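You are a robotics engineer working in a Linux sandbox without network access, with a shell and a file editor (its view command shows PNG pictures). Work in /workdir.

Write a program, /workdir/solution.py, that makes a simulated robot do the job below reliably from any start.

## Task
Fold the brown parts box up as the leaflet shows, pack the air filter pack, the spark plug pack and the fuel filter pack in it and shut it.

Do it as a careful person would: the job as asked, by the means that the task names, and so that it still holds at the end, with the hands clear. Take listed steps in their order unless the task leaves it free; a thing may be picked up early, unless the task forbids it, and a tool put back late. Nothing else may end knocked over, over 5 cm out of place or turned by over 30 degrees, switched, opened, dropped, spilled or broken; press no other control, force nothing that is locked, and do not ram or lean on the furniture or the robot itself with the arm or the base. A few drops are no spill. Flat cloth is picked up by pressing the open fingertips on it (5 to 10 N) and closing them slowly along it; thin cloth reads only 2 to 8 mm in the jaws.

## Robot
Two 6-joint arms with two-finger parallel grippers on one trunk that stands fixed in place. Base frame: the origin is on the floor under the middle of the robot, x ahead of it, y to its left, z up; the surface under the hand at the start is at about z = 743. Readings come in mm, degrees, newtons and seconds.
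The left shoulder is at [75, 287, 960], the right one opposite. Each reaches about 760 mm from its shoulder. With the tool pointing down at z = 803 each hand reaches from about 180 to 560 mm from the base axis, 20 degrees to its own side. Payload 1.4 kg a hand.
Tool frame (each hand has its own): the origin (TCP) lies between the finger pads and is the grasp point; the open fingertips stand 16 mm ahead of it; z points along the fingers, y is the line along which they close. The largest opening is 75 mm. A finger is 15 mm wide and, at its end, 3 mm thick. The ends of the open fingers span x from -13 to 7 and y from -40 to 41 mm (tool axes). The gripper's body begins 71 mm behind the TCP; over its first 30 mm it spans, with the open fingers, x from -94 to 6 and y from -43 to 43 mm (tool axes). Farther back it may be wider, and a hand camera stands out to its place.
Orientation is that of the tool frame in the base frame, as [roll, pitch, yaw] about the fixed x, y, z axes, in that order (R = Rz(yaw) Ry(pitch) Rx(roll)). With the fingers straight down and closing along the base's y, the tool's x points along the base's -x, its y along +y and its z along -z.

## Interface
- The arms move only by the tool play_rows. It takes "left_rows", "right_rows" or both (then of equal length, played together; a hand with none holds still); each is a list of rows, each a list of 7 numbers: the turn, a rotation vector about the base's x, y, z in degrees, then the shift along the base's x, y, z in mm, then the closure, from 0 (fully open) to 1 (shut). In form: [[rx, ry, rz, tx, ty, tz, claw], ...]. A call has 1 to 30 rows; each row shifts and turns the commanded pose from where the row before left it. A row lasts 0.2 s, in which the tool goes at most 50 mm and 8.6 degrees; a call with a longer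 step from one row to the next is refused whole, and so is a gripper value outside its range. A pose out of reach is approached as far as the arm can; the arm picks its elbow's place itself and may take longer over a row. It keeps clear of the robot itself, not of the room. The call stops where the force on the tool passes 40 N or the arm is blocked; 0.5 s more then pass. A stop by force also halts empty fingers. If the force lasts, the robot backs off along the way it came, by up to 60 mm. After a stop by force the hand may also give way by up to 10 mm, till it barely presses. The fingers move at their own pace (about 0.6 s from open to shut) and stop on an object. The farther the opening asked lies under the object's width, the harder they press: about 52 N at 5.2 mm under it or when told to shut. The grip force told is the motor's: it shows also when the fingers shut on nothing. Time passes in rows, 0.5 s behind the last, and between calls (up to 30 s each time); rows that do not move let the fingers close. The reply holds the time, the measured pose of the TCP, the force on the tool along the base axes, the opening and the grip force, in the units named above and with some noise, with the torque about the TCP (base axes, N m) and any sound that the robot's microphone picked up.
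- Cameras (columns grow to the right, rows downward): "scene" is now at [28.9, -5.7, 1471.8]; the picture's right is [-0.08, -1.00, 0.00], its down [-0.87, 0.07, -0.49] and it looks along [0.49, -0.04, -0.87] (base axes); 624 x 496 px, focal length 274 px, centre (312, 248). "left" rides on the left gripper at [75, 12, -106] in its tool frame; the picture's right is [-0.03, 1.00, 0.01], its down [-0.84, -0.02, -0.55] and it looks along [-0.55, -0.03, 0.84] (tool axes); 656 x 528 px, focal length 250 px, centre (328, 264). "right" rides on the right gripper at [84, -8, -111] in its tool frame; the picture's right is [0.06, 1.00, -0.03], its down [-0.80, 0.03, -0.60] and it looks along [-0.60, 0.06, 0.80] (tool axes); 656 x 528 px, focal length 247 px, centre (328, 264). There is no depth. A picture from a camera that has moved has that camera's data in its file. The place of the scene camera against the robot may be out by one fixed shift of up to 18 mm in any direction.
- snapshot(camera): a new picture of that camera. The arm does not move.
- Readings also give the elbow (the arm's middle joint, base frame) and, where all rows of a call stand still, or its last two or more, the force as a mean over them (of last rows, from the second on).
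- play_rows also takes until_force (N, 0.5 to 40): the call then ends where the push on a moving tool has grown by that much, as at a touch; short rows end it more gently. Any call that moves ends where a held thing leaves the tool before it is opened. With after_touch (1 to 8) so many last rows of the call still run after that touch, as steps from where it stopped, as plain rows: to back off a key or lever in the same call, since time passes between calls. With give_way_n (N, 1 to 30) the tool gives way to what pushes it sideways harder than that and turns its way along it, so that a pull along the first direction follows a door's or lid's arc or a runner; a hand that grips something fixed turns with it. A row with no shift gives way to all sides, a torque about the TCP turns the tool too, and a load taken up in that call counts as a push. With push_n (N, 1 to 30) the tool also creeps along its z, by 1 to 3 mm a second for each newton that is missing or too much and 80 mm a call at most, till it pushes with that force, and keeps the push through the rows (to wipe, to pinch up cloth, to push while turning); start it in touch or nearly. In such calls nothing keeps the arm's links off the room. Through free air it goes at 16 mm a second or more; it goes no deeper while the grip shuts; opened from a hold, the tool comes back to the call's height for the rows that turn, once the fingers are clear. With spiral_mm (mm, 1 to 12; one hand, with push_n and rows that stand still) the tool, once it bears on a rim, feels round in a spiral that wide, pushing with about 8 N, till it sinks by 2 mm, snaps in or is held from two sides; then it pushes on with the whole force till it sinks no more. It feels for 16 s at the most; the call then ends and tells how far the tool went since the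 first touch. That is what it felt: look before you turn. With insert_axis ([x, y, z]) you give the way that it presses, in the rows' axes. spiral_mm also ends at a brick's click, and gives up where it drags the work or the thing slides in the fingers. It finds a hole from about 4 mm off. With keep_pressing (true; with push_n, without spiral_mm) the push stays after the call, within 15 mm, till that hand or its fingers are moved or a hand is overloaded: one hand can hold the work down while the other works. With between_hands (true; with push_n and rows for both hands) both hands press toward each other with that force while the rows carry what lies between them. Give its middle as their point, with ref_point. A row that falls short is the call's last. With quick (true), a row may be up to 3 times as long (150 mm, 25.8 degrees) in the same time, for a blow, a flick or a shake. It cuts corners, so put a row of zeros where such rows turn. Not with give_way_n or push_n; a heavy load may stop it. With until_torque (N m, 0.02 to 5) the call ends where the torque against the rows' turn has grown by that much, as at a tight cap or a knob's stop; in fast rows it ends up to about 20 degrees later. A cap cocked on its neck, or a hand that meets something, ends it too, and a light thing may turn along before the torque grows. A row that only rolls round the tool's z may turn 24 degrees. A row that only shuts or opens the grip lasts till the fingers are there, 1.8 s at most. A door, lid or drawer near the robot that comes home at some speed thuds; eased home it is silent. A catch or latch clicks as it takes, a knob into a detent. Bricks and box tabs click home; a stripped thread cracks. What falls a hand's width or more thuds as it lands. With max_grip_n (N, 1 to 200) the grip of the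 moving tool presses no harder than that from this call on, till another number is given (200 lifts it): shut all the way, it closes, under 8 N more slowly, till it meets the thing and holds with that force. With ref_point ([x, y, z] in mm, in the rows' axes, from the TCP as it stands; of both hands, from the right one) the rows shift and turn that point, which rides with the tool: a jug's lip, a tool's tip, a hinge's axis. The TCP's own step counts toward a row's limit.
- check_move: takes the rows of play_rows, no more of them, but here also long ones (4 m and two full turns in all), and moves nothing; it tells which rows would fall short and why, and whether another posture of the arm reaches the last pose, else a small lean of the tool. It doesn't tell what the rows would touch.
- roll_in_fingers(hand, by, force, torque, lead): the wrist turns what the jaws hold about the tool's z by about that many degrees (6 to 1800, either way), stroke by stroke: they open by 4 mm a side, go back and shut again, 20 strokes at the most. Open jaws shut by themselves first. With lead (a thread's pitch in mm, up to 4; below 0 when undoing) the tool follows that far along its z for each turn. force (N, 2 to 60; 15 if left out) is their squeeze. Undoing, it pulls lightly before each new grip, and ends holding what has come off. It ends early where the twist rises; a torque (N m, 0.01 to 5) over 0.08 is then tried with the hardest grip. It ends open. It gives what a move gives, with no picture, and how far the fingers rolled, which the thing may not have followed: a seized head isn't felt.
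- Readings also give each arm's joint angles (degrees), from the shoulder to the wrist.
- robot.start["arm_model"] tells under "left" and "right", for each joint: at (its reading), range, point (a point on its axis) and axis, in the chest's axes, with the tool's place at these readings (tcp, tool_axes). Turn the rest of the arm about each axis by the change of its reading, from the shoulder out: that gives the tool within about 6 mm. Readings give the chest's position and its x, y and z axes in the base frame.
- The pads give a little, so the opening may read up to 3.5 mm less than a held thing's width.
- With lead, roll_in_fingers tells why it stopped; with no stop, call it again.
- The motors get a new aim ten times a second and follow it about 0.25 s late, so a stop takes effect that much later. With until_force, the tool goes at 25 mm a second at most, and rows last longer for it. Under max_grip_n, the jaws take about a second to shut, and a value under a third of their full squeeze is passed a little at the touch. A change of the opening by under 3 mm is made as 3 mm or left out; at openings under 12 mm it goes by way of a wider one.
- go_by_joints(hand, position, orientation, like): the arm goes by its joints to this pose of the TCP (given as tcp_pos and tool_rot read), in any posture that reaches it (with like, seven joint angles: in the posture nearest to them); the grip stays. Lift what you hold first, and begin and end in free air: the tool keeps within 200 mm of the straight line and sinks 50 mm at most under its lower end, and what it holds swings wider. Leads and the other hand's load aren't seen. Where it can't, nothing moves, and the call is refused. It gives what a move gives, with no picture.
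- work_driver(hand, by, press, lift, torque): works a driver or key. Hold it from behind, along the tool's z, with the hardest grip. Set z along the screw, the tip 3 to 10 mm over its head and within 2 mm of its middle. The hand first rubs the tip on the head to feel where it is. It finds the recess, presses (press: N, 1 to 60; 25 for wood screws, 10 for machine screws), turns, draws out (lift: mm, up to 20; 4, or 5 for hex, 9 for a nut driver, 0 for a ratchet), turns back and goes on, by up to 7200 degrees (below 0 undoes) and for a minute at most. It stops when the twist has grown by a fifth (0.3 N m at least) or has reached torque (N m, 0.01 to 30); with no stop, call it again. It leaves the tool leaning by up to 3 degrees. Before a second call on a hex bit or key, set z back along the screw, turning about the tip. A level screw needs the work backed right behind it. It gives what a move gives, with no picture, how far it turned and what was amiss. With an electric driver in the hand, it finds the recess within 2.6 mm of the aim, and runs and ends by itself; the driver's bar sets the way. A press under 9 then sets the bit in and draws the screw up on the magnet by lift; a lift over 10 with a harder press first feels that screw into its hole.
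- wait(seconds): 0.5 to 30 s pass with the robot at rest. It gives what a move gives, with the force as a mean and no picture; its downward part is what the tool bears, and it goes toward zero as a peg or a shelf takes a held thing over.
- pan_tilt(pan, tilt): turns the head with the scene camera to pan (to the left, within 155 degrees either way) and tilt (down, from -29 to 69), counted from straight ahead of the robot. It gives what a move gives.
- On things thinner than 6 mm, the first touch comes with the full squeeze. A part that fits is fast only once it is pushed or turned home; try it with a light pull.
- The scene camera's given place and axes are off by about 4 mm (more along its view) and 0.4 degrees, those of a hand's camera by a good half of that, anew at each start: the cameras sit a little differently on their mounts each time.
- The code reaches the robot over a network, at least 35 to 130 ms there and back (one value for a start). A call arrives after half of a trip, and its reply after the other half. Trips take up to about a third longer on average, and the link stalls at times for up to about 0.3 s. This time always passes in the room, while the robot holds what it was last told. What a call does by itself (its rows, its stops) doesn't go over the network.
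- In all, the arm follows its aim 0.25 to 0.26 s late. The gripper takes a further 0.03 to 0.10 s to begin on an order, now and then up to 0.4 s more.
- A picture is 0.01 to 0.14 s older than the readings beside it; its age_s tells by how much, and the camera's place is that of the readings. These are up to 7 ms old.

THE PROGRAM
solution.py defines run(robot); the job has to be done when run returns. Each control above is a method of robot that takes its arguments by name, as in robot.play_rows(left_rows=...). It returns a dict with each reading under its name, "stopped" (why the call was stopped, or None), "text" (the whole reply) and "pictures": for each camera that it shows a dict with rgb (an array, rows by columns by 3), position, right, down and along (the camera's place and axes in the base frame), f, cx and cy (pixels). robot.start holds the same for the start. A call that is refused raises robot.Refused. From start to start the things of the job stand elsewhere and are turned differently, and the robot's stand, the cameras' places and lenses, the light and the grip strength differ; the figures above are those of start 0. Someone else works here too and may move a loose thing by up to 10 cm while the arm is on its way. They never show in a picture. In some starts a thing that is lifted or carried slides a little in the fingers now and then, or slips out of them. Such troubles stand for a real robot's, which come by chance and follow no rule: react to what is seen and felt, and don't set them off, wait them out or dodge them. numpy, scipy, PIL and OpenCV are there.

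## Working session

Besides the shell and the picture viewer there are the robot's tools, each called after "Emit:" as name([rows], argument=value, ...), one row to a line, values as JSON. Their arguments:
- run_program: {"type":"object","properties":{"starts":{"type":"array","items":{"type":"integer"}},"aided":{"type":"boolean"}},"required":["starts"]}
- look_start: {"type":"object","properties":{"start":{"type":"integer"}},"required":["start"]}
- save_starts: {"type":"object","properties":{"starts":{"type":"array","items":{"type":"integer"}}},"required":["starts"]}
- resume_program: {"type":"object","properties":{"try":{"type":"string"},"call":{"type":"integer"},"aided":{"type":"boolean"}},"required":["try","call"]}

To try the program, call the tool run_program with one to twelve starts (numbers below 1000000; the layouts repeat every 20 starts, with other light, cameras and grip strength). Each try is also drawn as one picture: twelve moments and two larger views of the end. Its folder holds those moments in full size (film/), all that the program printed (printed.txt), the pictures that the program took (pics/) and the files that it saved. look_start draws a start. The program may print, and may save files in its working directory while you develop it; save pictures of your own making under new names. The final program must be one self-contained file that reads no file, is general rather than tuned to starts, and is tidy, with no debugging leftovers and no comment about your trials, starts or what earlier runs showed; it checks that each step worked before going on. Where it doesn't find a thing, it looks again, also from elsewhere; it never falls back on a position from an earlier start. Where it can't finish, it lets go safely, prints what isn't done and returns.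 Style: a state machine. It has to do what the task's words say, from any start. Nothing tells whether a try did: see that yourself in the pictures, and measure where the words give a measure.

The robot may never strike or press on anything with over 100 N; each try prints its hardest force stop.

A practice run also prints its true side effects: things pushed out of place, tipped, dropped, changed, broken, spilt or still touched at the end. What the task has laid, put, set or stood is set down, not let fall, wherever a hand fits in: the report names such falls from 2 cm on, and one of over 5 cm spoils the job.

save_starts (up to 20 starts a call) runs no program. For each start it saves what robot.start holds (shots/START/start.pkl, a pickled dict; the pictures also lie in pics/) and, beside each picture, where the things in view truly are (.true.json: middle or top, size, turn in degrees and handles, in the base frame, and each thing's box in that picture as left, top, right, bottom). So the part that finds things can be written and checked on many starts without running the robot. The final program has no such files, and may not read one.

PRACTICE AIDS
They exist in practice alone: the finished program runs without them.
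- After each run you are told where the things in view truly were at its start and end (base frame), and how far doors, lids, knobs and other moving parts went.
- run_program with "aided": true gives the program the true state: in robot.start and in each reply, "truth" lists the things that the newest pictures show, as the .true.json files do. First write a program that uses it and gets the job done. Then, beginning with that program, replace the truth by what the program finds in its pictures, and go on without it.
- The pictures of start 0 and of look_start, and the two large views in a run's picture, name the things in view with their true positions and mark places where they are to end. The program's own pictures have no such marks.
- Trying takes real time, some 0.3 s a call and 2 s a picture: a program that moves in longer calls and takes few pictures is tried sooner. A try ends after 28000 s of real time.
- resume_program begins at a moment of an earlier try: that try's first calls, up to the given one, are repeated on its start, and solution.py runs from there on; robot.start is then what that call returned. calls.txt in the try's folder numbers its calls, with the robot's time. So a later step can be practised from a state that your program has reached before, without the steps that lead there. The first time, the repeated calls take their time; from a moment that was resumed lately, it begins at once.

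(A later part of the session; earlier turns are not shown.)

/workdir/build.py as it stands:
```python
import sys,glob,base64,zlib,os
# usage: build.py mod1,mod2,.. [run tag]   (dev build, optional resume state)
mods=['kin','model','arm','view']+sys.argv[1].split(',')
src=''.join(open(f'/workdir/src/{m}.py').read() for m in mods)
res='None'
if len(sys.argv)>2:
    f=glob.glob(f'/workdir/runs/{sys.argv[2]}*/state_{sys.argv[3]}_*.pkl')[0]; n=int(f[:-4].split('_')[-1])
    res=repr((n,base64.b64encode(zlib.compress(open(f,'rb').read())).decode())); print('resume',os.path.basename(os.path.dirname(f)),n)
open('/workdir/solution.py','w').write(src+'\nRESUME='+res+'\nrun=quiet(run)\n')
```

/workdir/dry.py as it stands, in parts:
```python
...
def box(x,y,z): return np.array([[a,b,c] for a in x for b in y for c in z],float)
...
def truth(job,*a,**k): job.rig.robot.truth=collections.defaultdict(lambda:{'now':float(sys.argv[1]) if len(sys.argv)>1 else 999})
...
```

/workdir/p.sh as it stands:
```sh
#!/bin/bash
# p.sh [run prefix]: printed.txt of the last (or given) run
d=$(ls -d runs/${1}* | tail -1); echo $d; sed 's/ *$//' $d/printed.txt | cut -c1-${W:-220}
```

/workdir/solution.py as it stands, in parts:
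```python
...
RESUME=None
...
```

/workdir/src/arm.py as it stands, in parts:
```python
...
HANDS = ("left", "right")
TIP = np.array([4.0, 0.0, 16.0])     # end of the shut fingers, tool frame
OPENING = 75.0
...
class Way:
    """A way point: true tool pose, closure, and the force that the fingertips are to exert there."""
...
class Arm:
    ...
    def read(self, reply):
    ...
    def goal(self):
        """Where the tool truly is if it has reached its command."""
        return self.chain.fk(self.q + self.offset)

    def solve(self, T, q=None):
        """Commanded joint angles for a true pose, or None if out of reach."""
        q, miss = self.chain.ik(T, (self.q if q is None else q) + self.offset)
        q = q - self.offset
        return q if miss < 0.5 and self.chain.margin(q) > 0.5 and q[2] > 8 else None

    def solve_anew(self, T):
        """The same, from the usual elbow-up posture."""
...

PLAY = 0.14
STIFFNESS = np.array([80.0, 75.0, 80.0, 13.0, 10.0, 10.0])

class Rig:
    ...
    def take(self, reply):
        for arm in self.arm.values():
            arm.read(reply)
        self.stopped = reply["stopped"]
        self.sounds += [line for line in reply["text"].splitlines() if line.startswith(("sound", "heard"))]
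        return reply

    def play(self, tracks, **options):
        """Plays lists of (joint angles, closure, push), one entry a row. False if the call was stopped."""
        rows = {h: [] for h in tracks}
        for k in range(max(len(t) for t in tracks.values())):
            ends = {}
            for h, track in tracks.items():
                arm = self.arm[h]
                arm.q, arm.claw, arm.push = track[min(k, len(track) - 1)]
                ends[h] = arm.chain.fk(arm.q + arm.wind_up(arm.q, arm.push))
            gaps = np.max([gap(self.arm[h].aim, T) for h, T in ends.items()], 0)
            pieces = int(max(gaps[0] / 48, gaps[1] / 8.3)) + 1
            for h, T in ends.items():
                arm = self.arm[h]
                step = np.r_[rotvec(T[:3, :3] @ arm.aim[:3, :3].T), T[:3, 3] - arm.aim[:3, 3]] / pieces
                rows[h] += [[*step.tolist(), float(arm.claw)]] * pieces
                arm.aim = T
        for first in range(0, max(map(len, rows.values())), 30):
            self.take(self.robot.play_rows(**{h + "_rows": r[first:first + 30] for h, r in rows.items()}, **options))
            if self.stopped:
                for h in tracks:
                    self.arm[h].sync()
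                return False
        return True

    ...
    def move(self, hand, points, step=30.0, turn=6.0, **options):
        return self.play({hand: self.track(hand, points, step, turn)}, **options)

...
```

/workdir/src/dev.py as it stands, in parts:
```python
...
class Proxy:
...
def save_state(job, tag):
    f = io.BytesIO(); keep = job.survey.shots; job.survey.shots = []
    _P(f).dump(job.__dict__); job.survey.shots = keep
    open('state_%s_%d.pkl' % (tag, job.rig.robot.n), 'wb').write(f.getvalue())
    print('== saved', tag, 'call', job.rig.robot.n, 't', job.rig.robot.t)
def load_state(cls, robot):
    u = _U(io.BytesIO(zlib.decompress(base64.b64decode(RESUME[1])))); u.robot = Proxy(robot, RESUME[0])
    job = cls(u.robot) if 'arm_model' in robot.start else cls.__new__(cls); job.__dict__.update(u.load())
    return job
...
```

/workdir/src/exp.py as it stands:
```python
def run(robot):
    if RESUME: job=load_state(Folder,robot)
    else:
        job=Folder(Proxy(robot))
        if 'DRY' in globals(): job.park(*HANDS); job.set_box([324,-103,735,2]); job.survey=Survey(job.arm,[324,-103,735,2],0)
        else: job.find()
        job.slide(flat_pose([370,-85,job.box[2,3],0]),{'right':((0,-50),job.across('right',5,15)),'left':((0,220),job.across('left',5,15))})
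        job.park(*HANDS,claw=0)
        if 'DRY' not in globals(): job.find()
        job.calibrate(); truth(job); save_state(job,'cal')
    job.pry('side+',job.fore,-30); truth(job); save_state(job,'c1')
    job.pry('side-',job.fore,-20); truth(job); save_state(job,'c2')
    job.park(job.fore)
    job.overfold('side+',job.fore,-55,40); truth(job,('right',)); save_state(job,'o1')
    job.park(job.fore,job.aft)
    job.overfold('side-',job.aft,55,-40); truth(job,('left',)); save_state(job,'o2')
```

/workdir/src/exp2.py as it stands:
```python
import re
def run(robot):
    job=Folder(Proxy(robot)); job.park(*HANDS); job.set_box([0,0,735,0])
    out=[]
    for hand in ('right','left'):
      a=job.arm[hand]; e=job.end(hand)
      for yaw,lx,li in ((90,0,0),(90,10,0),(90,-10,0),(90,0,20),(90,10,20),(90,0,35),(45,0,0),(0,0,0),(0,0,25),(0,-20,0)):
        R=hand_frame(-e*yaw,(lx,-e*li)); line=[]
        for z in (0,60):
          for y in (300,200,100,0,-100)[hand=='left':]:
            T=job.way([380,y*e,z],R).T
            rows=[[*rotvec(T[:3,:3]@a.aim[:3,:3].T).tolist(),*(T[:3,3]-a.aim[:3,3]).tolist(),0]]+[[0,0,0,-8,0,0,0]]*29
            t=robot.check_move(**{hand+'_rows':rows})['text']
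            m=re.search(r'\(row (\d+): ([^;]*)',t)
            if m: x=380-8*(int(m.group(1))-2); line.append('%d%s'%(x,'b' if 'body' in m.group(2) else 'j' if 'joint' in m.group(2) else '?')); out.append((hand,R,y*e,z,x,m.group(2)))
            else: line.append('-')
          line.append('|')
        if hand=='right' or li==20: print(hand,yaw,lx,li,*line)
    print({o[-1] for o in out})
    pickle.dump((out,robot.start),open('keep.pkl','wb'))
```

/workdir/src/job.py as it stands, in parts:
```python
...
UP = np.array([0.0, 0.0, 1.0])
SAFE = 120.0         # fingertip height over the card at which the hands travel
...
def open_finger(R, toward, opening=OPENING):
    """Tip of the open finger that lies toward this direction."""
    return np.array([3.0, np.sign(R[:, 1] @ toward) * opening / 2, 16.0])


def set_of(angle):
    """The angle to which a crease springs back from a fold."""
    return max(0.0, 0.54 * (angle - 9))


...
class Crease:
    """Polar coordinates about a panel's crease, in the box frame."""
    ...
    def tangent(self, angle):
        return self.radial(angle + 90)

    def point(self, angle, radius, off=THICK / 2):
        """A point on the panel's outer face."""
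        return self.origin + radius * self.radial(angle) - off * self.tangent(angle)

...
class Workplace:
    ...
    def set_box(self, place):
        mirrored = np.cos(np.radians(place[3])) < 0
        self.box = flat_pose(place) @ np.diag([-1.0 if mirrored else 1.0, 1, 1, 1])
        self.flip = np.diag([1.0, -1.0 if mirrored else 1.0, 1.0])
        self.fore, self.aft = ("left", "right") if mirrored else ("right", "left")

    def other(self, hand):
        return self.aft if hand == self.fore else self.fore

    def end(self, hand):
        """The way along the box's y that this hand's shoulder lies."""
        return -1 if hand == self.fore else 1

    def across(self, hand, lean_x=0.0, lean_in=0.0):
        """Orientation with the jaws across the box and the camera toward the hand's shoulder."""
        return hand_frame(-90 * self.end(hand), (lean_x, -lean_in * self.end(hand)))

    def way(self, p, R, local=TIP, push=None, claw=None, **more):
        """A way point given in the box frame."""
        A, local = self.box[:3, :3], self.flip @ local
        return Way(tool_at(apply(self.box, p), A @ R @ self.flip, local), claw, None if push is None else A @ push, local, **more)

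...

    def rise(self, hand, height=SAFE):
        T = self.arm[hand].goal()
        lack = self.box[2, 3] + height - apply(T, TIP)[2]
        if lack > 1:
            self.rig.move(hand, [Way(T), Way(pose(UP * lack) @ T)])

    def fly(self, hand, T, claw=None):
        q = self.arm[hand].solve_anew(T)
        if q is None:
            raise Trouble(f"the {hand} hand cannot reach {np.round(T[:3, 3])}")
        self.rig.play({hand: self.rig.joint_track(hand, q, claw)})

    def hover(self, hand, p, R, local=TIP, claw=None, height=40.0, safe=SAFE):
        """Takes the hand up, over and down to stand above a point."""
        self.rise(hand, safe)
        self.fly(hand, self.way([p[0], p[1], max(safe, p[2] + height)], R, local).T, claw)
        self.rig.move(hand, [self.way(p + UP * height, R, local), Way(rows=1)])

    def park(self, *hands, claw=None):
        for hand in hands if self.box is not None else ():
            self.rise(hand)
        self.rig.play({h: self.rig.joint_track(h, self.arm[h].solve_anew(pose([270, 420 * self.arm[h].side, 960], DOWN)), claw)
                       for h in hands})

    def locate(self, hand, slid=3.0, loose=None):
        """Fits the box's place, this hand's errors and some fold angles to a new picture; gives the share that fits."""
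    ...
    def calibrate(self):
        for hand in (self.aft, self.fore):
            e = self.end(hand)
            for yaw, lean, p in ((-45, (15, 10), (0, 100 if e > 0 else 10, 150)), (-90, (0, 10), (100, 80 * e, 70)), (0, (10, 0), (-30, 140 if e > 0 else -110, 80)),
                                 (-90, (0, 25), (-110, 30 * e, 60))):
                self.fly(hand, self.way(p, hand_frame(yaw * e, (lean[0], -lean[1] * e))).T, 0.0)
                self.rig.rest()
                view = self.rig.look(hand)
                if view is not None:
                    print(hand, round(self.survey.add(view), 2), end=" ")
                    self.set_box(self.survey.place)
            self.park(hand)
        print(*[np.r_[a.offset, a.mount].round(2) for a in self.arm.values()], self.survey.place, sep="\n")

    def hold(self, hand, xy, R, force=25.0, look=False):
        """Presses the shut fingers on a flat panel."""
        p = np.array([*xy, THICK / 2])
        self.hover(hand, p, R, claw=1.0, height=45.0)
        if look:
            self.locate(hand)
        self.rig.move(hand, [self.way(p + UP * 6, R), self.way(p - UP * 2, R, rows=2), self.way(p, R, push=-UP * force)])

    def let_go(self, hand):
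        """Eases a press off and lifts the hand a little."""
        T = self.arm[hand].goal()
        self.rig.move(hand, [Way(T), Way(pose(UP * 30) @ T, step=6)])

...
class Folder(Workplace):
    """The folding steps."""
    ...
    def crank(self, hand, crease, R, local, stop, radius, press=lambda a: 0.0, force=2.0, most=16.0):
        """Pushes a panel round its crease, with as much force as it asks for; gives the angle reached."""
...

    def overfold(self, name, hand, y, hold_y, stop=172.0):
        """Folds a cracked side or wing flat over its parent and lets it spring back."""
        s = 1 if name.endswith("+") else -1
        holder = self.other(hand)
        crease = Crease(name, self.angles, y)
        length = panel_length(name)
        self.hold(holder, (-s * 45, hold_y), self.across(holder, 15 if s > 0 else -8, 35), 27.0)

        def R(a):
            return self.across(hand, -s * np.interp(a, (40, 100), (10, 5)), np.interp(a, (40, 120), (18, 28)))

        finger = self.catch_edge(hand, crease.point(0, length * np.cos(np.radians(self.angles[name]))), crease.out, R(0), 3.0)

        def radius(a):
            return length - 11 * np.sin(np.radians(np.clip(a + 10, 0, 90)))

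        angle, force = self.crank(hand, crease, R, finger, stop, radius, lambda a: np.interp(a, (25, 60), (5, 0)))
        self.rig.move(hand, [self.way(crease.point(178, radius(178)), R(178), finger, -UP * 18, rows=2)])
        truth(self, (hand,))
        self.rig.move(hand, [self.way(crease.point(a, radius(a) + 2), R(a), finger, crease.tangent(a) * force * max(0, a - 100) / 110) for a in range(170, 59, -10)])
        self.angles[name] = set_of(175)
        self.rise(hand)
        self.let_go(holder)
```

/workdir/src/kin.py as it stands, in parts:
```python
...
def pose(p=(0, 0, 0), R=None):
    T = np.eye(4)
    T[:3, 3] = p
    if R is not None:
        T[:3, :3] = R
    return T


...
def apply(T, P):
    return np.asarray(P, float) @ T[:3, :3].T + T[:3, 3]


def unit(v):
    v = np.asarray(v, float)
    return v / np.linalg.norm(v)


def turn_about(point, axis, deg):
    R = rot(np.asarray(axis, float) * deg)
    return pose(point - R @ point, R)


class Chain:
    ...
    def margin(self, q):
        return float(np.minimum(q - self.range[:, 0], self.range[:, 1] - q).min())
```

Emit:
run_program(starts=[7])

```text
start 7: the program ran to its end; ended at 19 s after 181 calls; force stops 0; side effects: none; picture: runs/025_start7/film.png
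truly, at the start (base frame, mm): brown parts box middle [307.0, 6.0, 748.0], turned 5.0 degrees; air filter pack middle [408.0, 338.0, 758.0], turned 141.0 degrees; brown parts box inside top [307.0, 7.0, 749.0], turned 5.0 degrees; spark plug pack middle [227.0, -332.0, 758.0], turned -26.0 degrees; fuel filter pack middle [366.0, -322.0, 758.0], turned 13.0 degrees; brown parts box inner wall middle [323.0, -161.0, 748.0], turned to -0.0 degrees (shut 90.0, open 0.0); brown parts box wall top middle [320.0, -132.0, 748.0], turned to -0.0 degrees (shut 90.0, open 0.0); brown parts box front wall middle [317.0, -102.0, 748.0], turned to -0.0 degrees (shut 90.0, open 0.0); brown parts box right front ear middle [440.0, -90.0, 748.0], turned to -0.0 degrees (shut 90.0, open 0.0); brown parts box back wall middle [298.0, 113.0, 748.0], turned to -0.0 degrees (shut 90.0, open 0.0); brown parts box left front ear middle [195.0, -113.0, 748.0], turned to -0.0 degrees (shut 90.0, open 0.0); brown parts box left back ear middle [175.0, 102.0, 748.0], turned to 0.0 degrees (shut 90.0, open 0.0); brown parts box left side middle [185.0, -6.0, 748.0], turned to 0.0 degrees (shut 90.0, open 0.0); brown parts box lid middle [288.0, 216.0, 748.0], turned to 0.0 degrees (shut 90.0, open 0.0); brown parts box left lid wing middle [176.0, 209.0, 748.0], turned to 0.0 degrees (shut 90.0, open 0.0); brown parts box right side middle [430.0, 17.0, 748.0], turned to 0.0 degrees (shut 90.0, open 0.0)
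truly, at the end (base frame, mm): brown parts box middle [307.0, 6.0, 748.0], turned 5.0 degrees; air filter pack middle [408.0, 338.0, 758.0], turned 141.0 degrees; brown parts box inside top [307.0, 7.0, 749.0], turned 5.0 degrees; spark plug pack middle [227.0, -332.0, 758.0], turned -26.0 degrees; fuel filter pack middle [366.0, -322.0, 758.0], turned 13.0 degrees; brown parts box lid flap middle [279.0, 314.0, 748.0], turned to 0.0 degrees (shut 90.0, open 0.0); brown parts box lid middle [288.0, 216.0, 748.0], turned to 0.0 degrees (shut 90.0, open 0.0); brown parts box right lid wing middle [400.0, 230.0, 748.0], turned to 0.0 degrees (shut 90.0, open 0.0); brown parts box left lid wing middle [176.0, 209.0, 748.0], turned to 0.0 degrees (shut 90.0, open 0.0); brown parts box inner wall middle [323.0, -161.0, 748.0], turned to -0.0 degrees (shut 90.0, open 0.0); brown parts box wall top middle [320.0, -132.0, 748.0], turned to -0.0 degrees (shut 90.0, open 0.0); brown parts box back wall middle [298.0, 113.0, 748.0], turned to -0.0 degrees (shut 90.0, open 0.0); brown parts box left front ear middle [195.0, -113.0, 748.0], turned to -0.0 degrees (shut 90.0, open 0.0); brown parts box front wall middle [317.0, -102.0, 748.0], turned to -0.0 degrees (shut 90.0, open 0.0); brown parts box right back ear middle [420.0, 124.0, 748.0], turned to 0.0 degrees (shut 90.0, open 0.0); brown parts box left back ear middle [175.0, 102.0, 748.0], turned to 0.0 degrees (shut 90.0, open 0.0)
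truly, parts that move: brown parts box inner wall turns from 90 (shut) to 0 (open) degrees: -0 at the start, -0 to -0 on the way, -0 at the end; brown parts box wall top turns from 90 (shut) to 0 (open) degrees: -0 at the start, -0 to -0 on the way, -0 at the end; brown parts box front wall turns from 90 (shut) to 0 (open) degrees: -0 at the start, -0 to -0 on the way, -0 at the end; brown parts box right front ear turns from 90 (shut) to 0 (open) degrees: -0 at the start, -0 to -0 on the way, -0 at the end; brown parts box back wall turns from 90 (shut) to 0 (open) degrees: -0 at the start, -0 to -0 on the way, -0 at the end; brown parts box left front ear turns from 90 (shut) to 0 (open) degrees: -0 at the start, -0 to -0 on the way, -0 at the end; brown parts box left back ear turns from 90 (shut) to 0 (open) degrees: 0 at the start, 0 to 0 on the way, 0 at the end; brown parts box left side turns from 90 (shut) to 0 (open) degrees: 0 at the start, 0 to 0 on the way, 0 at the end
```

```bash
cd /workdir && W=450 ./p.sh | head -30
```

```text
runs/025_start7
right 90 0 0 228b 228b 228b 228b 388? | 228b 228b 228b 228b 388j |
right 90 10 0 244b 244b 244b 244b 244b | 236b 236b 236b 236b 244b |
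right 90 -10 0 212b 212b 212b 212b 388? | 212b 212b 212b 212b 388j |
right 90 0 20 228b 228b 228b 228b 228b | 228b 228b 228b 228b 228b |
right 90 10 20 244b 244b 244b 244b 244b | 236b 236b 236b 236b 236b |
right 90 0 35 228b 228b 228b 228b 228b | 228b 228b 228b 228b 228b |
right 45 0 0 228b 228b 228b 228b 388? | 204b 204b 212b 204b 388j |
right 0 0 0 252b 252b 252b 252b 388? | 220b 172b 172b 164b 388j |
right 0 0 25 260b 260b 260b 260b 260b | 164b 196b 172b 164b 164b |
right 0 -20 0 - - - 388j 388j | 172b 172b 164b 388j 388j |
left 90 0 20 228b 228b 228b 228b | 228b 228b 228b 228b |
left 90 10 20 244b 244b 244b 244b | 236b 236b 236b 236b |
{'joint 4 at its end (1 is at the shoulder)', "the arm would meet the robot's body", "the arm can't take that pose from this posture"}
```

```bash
cd /workdir
python3 - <<'E'
s=open('src/arm.py').read()
s=s.replace("""        return q if miss < 0.5 and self.chain.margin(q) > 0.5 and q[2] > 8 else None
""","""        corners = apply(T, HAND_CORNERS)
        if ((corners[:, 0] < TRUNK[0]) & (corners[:, 2] < TRUNK[1])).any():
            return None
        return q if miss < 0.5 and self.chain.margin(q) > 0.5 and q[2] > 8 else None
""")
s=s.replace("PLAY = 0.14\n","""HAND_CORNERS = np.array([[0, 86, -80], [0, -86, -80], [110, 0, -106], [-110, 0, -80]], float)
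TRUNK = (152.0, 905.0)               # the robot's body reaches this far ahead, up to this height
PLAY = 0.14
""")
s=s.replace("""            self.take(self.robot.play_rows(**{h + "_rows": r[first:first + 30] for h, r in rows.items()}, **options))
            if self.stopped:""","""            reply = self.take(self.robot.play_rows(**{h + "_rows": r[first:first + 30] for h, r in rows.items()}, **options))
            if self.stopped or "out of reach" in reply["text"]:""")
open('src/arm.py','w').write(s)
s=open('src/job.py').read()
s=s.replace('''    def rise(self, hand, height=SAFE):
        T = self.arm[hand].goal()
        lack = self.box[2, 3] + height - apply(T, TIP)[2]
        if lack > 1:
            self.rig.move(hand, [Way(T), Way(pose(UP * lack) @ T)])
''','''    def leaning(self, hand, T):
        """The pose, leaned toward the shoulder as far as it takes to reach it."""
        arm, tip = self.arm[hand], apply(T, TIP)
        axis = unit(np.cross(UP, arm.chain.point[0] - tip))
        for angle in range(0, 41, 5):
            if arm.solve_anew(turn_about(tip, axis, angle) @ T) is not None:
                return turn_about(tip, axis, angle + 3 * (angle > 0)) @ T
        return T

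    def rise(self, hand, height=SAFE):
        T = self.arm[hand].goal()
        lack = self.box[2, 3] + height - apply(T, TIP)[2]
        if lack > 1:
            self.rig.move(hand, [Way(T), Way(self.leaning(hand, pose(UP * lack) @ T))])
''')
s=s.replace("self.fly(hand, self.way([p[0], p[1], max(safe, p[2] + height)], R, local).T, claw)","self.fly(hand, self.leaning(hand, self.way([p[0], p[1], max(safe, p[2] + height)], R, local).T), claw)")
open('src/job.py','w').write(s)
s=open('src/exp.py').read()
s=s.replace("[370,-85,","[385,-85,")
open('src/exp.py','w').write(s)
E
sed -i "s/(-90, (0, 25), (-110, 30 \* e, 60))/(-90, (0, 25), (-100, 30 * e, 60))/" src/job.py
python3 build.py job,dev,exp; python3 dry.py
```

```text
dry done
```

```bash
cd /workdir && sed -i 's/\[385,-85,/[385 if "DRY" in globals() else 400,-85,/' src/exp.py && python3 build.py job,dev,exp
```

```text
(no output)
```

Emit:
run_program(starts=[1], aided=true)

```text
start 1: the program ran to its end; ended at 232 s after 156 calls; force stops 0; side effects: none; picture: runs/026_start1/film.png
truly, at the start (base frame, mm): brown parts box middle [324.0, -103.0, 734.0], turned 2.0 degrees; air filter pack middle [324.0, -352.0, 743.0], turned 176.0 degrees; brown parts box inside top [324.0, -101.0, 735.0], turned 2.0 degrees; spark plug pack middle [484.0, -377.0, 745.0], turned -32.0 degrees; fuel filter pack middle [420.0, 356.0, 744.0], turned -130.0 degrees; brown parts box inner wall middle [328.0, -270.0, 734.0], turned to -0.0 degrees (shut 90.0, open 0.0); brown parts box wall top middle [327.0, -241.0, 734.0], turned to -0.0 degrees (shut 90.0, open 0.0); brown parts box lid middle [318.0, 109.0, 734.0], turned to 0.0 degrees (shut 90.0, open 0.0); brown parts box front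 wall middle [327.0, -211.0, 734.0], turned to -0.0 degrees (shut 90.0, open 0.0); brown parts box back wall middle [321.0, 6.0, 734.0], turned to -0.0 degrees (shut 90.0, open 0.0); brown parts box left lid wing middle [205.0, 109.0, 734.0], turned to 0.0 degrees (shut 90.0, open 0.0); brown parts box left back ear middle [198.0, 2.0, 734.0], turned to 0.0 degrees (shut 90.0, open 0.0); brown parts box right front ear middle [450.0, -207.0, 734.0], turned to -0.0 degrees (shut 90.0, open 0.0); brown parts box lid flap middle [315.0, 207.0, 734.0], turned to 0.0 degrees (shut 90.0, open 0.0); brown parts box left front ear middle [204.0, -213.0, 734.0], turned to -0.0 degrees (shut 90.0, open 0.0); brown parts box right lid wing middle [430.0, 115.0, 734.0], turned to 0.0 degrees (shut 90.0, open 0.0)
truly, at the end (base frame, mm): brown parts box middle [384.0, -88.0, 734.0], turned 0.0 degrees; air filter pack middle [324.0, -352.0, 743.0], turned 176.0 degrees; brown parts box inside top [384.0, -86.0, 735.0], turned 0.0 degrees; spark plug pack middle [484.0, -377.0, 745.0], turned -32.0 degrees; brown parts box right side middle [480.0, -87.0, 761.0], turned to 90.3 degrees (shut 90.0, open 0.0); brown parts box front wall middle [384.0, -196.0, 734.0], turned to 0.0 degrees (shut 90.0, open 0.0); brown parts box right front ear middle [498.0, -189.0, 760.0], turned to -35.9 degrees (shut 90.0, open 0.0); brown parts box wall top middle [384.0, -226.0, 734.0], turned to -0.0 degrees (shut 90.0, open 0.0); brown parts box left back ear middle [269.0, 12.0, 762.0], turned to -41.6 degrees (shut 90.0, open 0.0); brown parts box left side middle [289.0, -88.0, 760.0], turned to 95.0 degrees (shut 90.0, open 0.0); brown parts box inner wall middle [384.0, -255.0, 734.0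], turned to -0.0 degrees (shut 90.0, open 0.0); brown parts box back wall middle [383.0, 20.0, 734.0], turned to 0.0 degrees (shut 90.0, open 0.0); brown parts box right back ear middle [497.0, 15.0, 760.0], turned to -35.9 degrees (shut 90.0, open 0.0); brown parts box left front ear middle [270.0, -188.0, 762.0], turned to -43.1 degrees (shut 90.0, open 0.0); brown parts box left lid wing middle [270.0, 126.0, 734.0], turned to 0.0 degrees (shut 90.0, open 0.0); brown parts box lid middle [382.0, 123.0, 734.0], turned to -0.0 degrees (shut 90.0, open 0.0)
truly, parts that move: brown parts box inner wall turns from 90 (shut) to 0 (open) degrees: -0 at the start, -0 to -0 on the way, -0 at the end; brown parts box wall top turns from 90 (shut) to 0 (open) degrees: -0 at the start, -0 to -0 on the way, -0 at the end; brown parts box lid turns from 90 (shut) to 0 (open) degrees: 0 at the start, -0.1 to 0 on the way, -0 at the end; brown parts box front wall turns from 90 (shut) to 0 (open) degrees: -0 at the start, -0 to 0.2 on the way, 0 at the end; brown parts box back wall turns from 90 (shut) to 0 (open) degrees: -0 at the start, -0 to 0.1 on the way, 0 at the end; brown parts box left lid wing turns from 90 (shut) to 0 (open) degrees: 0 at the start, 0 to 0 on the way, 0 at the end; brown parts box left back ear turns from 90 (shut) to 0 (open) degrees: 0 at the start, -75.7 to 0 on the way, -41.6 at the end; brown parts box right front ear turns from 90 (shut) to 0 (open) degrees: -0 at the start, -73.8 to -0 on the way, -35.9 at the end
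```

```bash
cd /workdir && W=450 ./p.sh | tail -n +7
```

```text
[378.5 -78.8 734.9   1.5]
T n49 382 -88 734 1 0
== saved cal call 49 t 79.8
   locate right 0.93 107 [0.1 0.5 0.1] [ 0.8  0.6 -0.7] []
   pry 65.1 62.5 28.0 51.0 [ 3.1  2.4 -0.9]
T n57 383 -89 734 1 0 side+=29
   pry 63.6 55.5 43.0 44.0 [ 2.3  0.9 -3.1]
T n62 382 -88 734 1 0 side+=51
T n66 381 -88 734 1 0 side+=23
== saved c1 call 66 t 106.1
   locate right 0.86 92 [-3.6 -0.7 -0. ] [-1.6  0.5 -1.1] []
   pry 68.5 65.5 29.0 54.0 [-3.2  2.  -0.2]
T n74 379 -88 734 0 0 side-=30 side+=23
   pry 66.2 56.2 43.0 50.0 [-7.   2.1  0.6]
T n79 380 -88 734 1 0 side-=53 side+=23
T n83 383 -88 734 1 0 side-=23 side+=23
== saved c2 call 83 t 131.4
   locate right 0.84 170 [5.4 1.1 0.7] [ 2.8  1.4 -2.3] []
   edge [3.5 0.  0.4]
   crank 14/41/2.0 25/39/1.9 33/37/2.2 43/36/3.0 56/37/3.5 77/35/3.4 88/35/2.3 93/35/2.5 103/35/3.7 111/35/4.2 123/35/4.9 138/36/5.1 139/36/4.7 141/35/6.5 144/36/8.2 146/36/9.7 148/36/11.4 152/36/13.0 156/37/14.4 158/37/15.7 160/37/16.0
T n114 383 -88 734 1 0 fear+=-74 side+=160 side-=23 bear+=-74
T n118 383 -88 734 1 0 side-=23 fear+=-36 side+=90 bear+=-36
== saved o1 call 118 t 179.4
   locate left 0.71 123 [-1.1 -1.  -0.4] [ 1.   1.1 -0.3] []
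   edge [-4.9  0.5  1.8]
   crank 18/42/2.0 30/39/1.5 38/40/1.7 45/42/2.4 54/41/3.4 65/40/3.9 84/40/4.2 90/40/3.3 100/40/4.3 112/40/4.8 126/39/4.9 138/39/4.8 140/38/4.9 145/38/6.6 148/38/7.8 151/37/9.4 153/37/10.9 159/37/12.4 167/36/13.5 167/36/14.3 168/36/15.2 168/36/16.0 168/36/16.0
T n152 384 -88 734 0 0 bear-=-75 side+=90 side-=161 fear+=-36 fear-=-78 bear+=-36
T n156 384 -88 734 0 0 side+=90 fear+=-36 bear-=-42 side-=95 bear+=-36 fear-=-43
== saved o2 call 156 t 231.5
```

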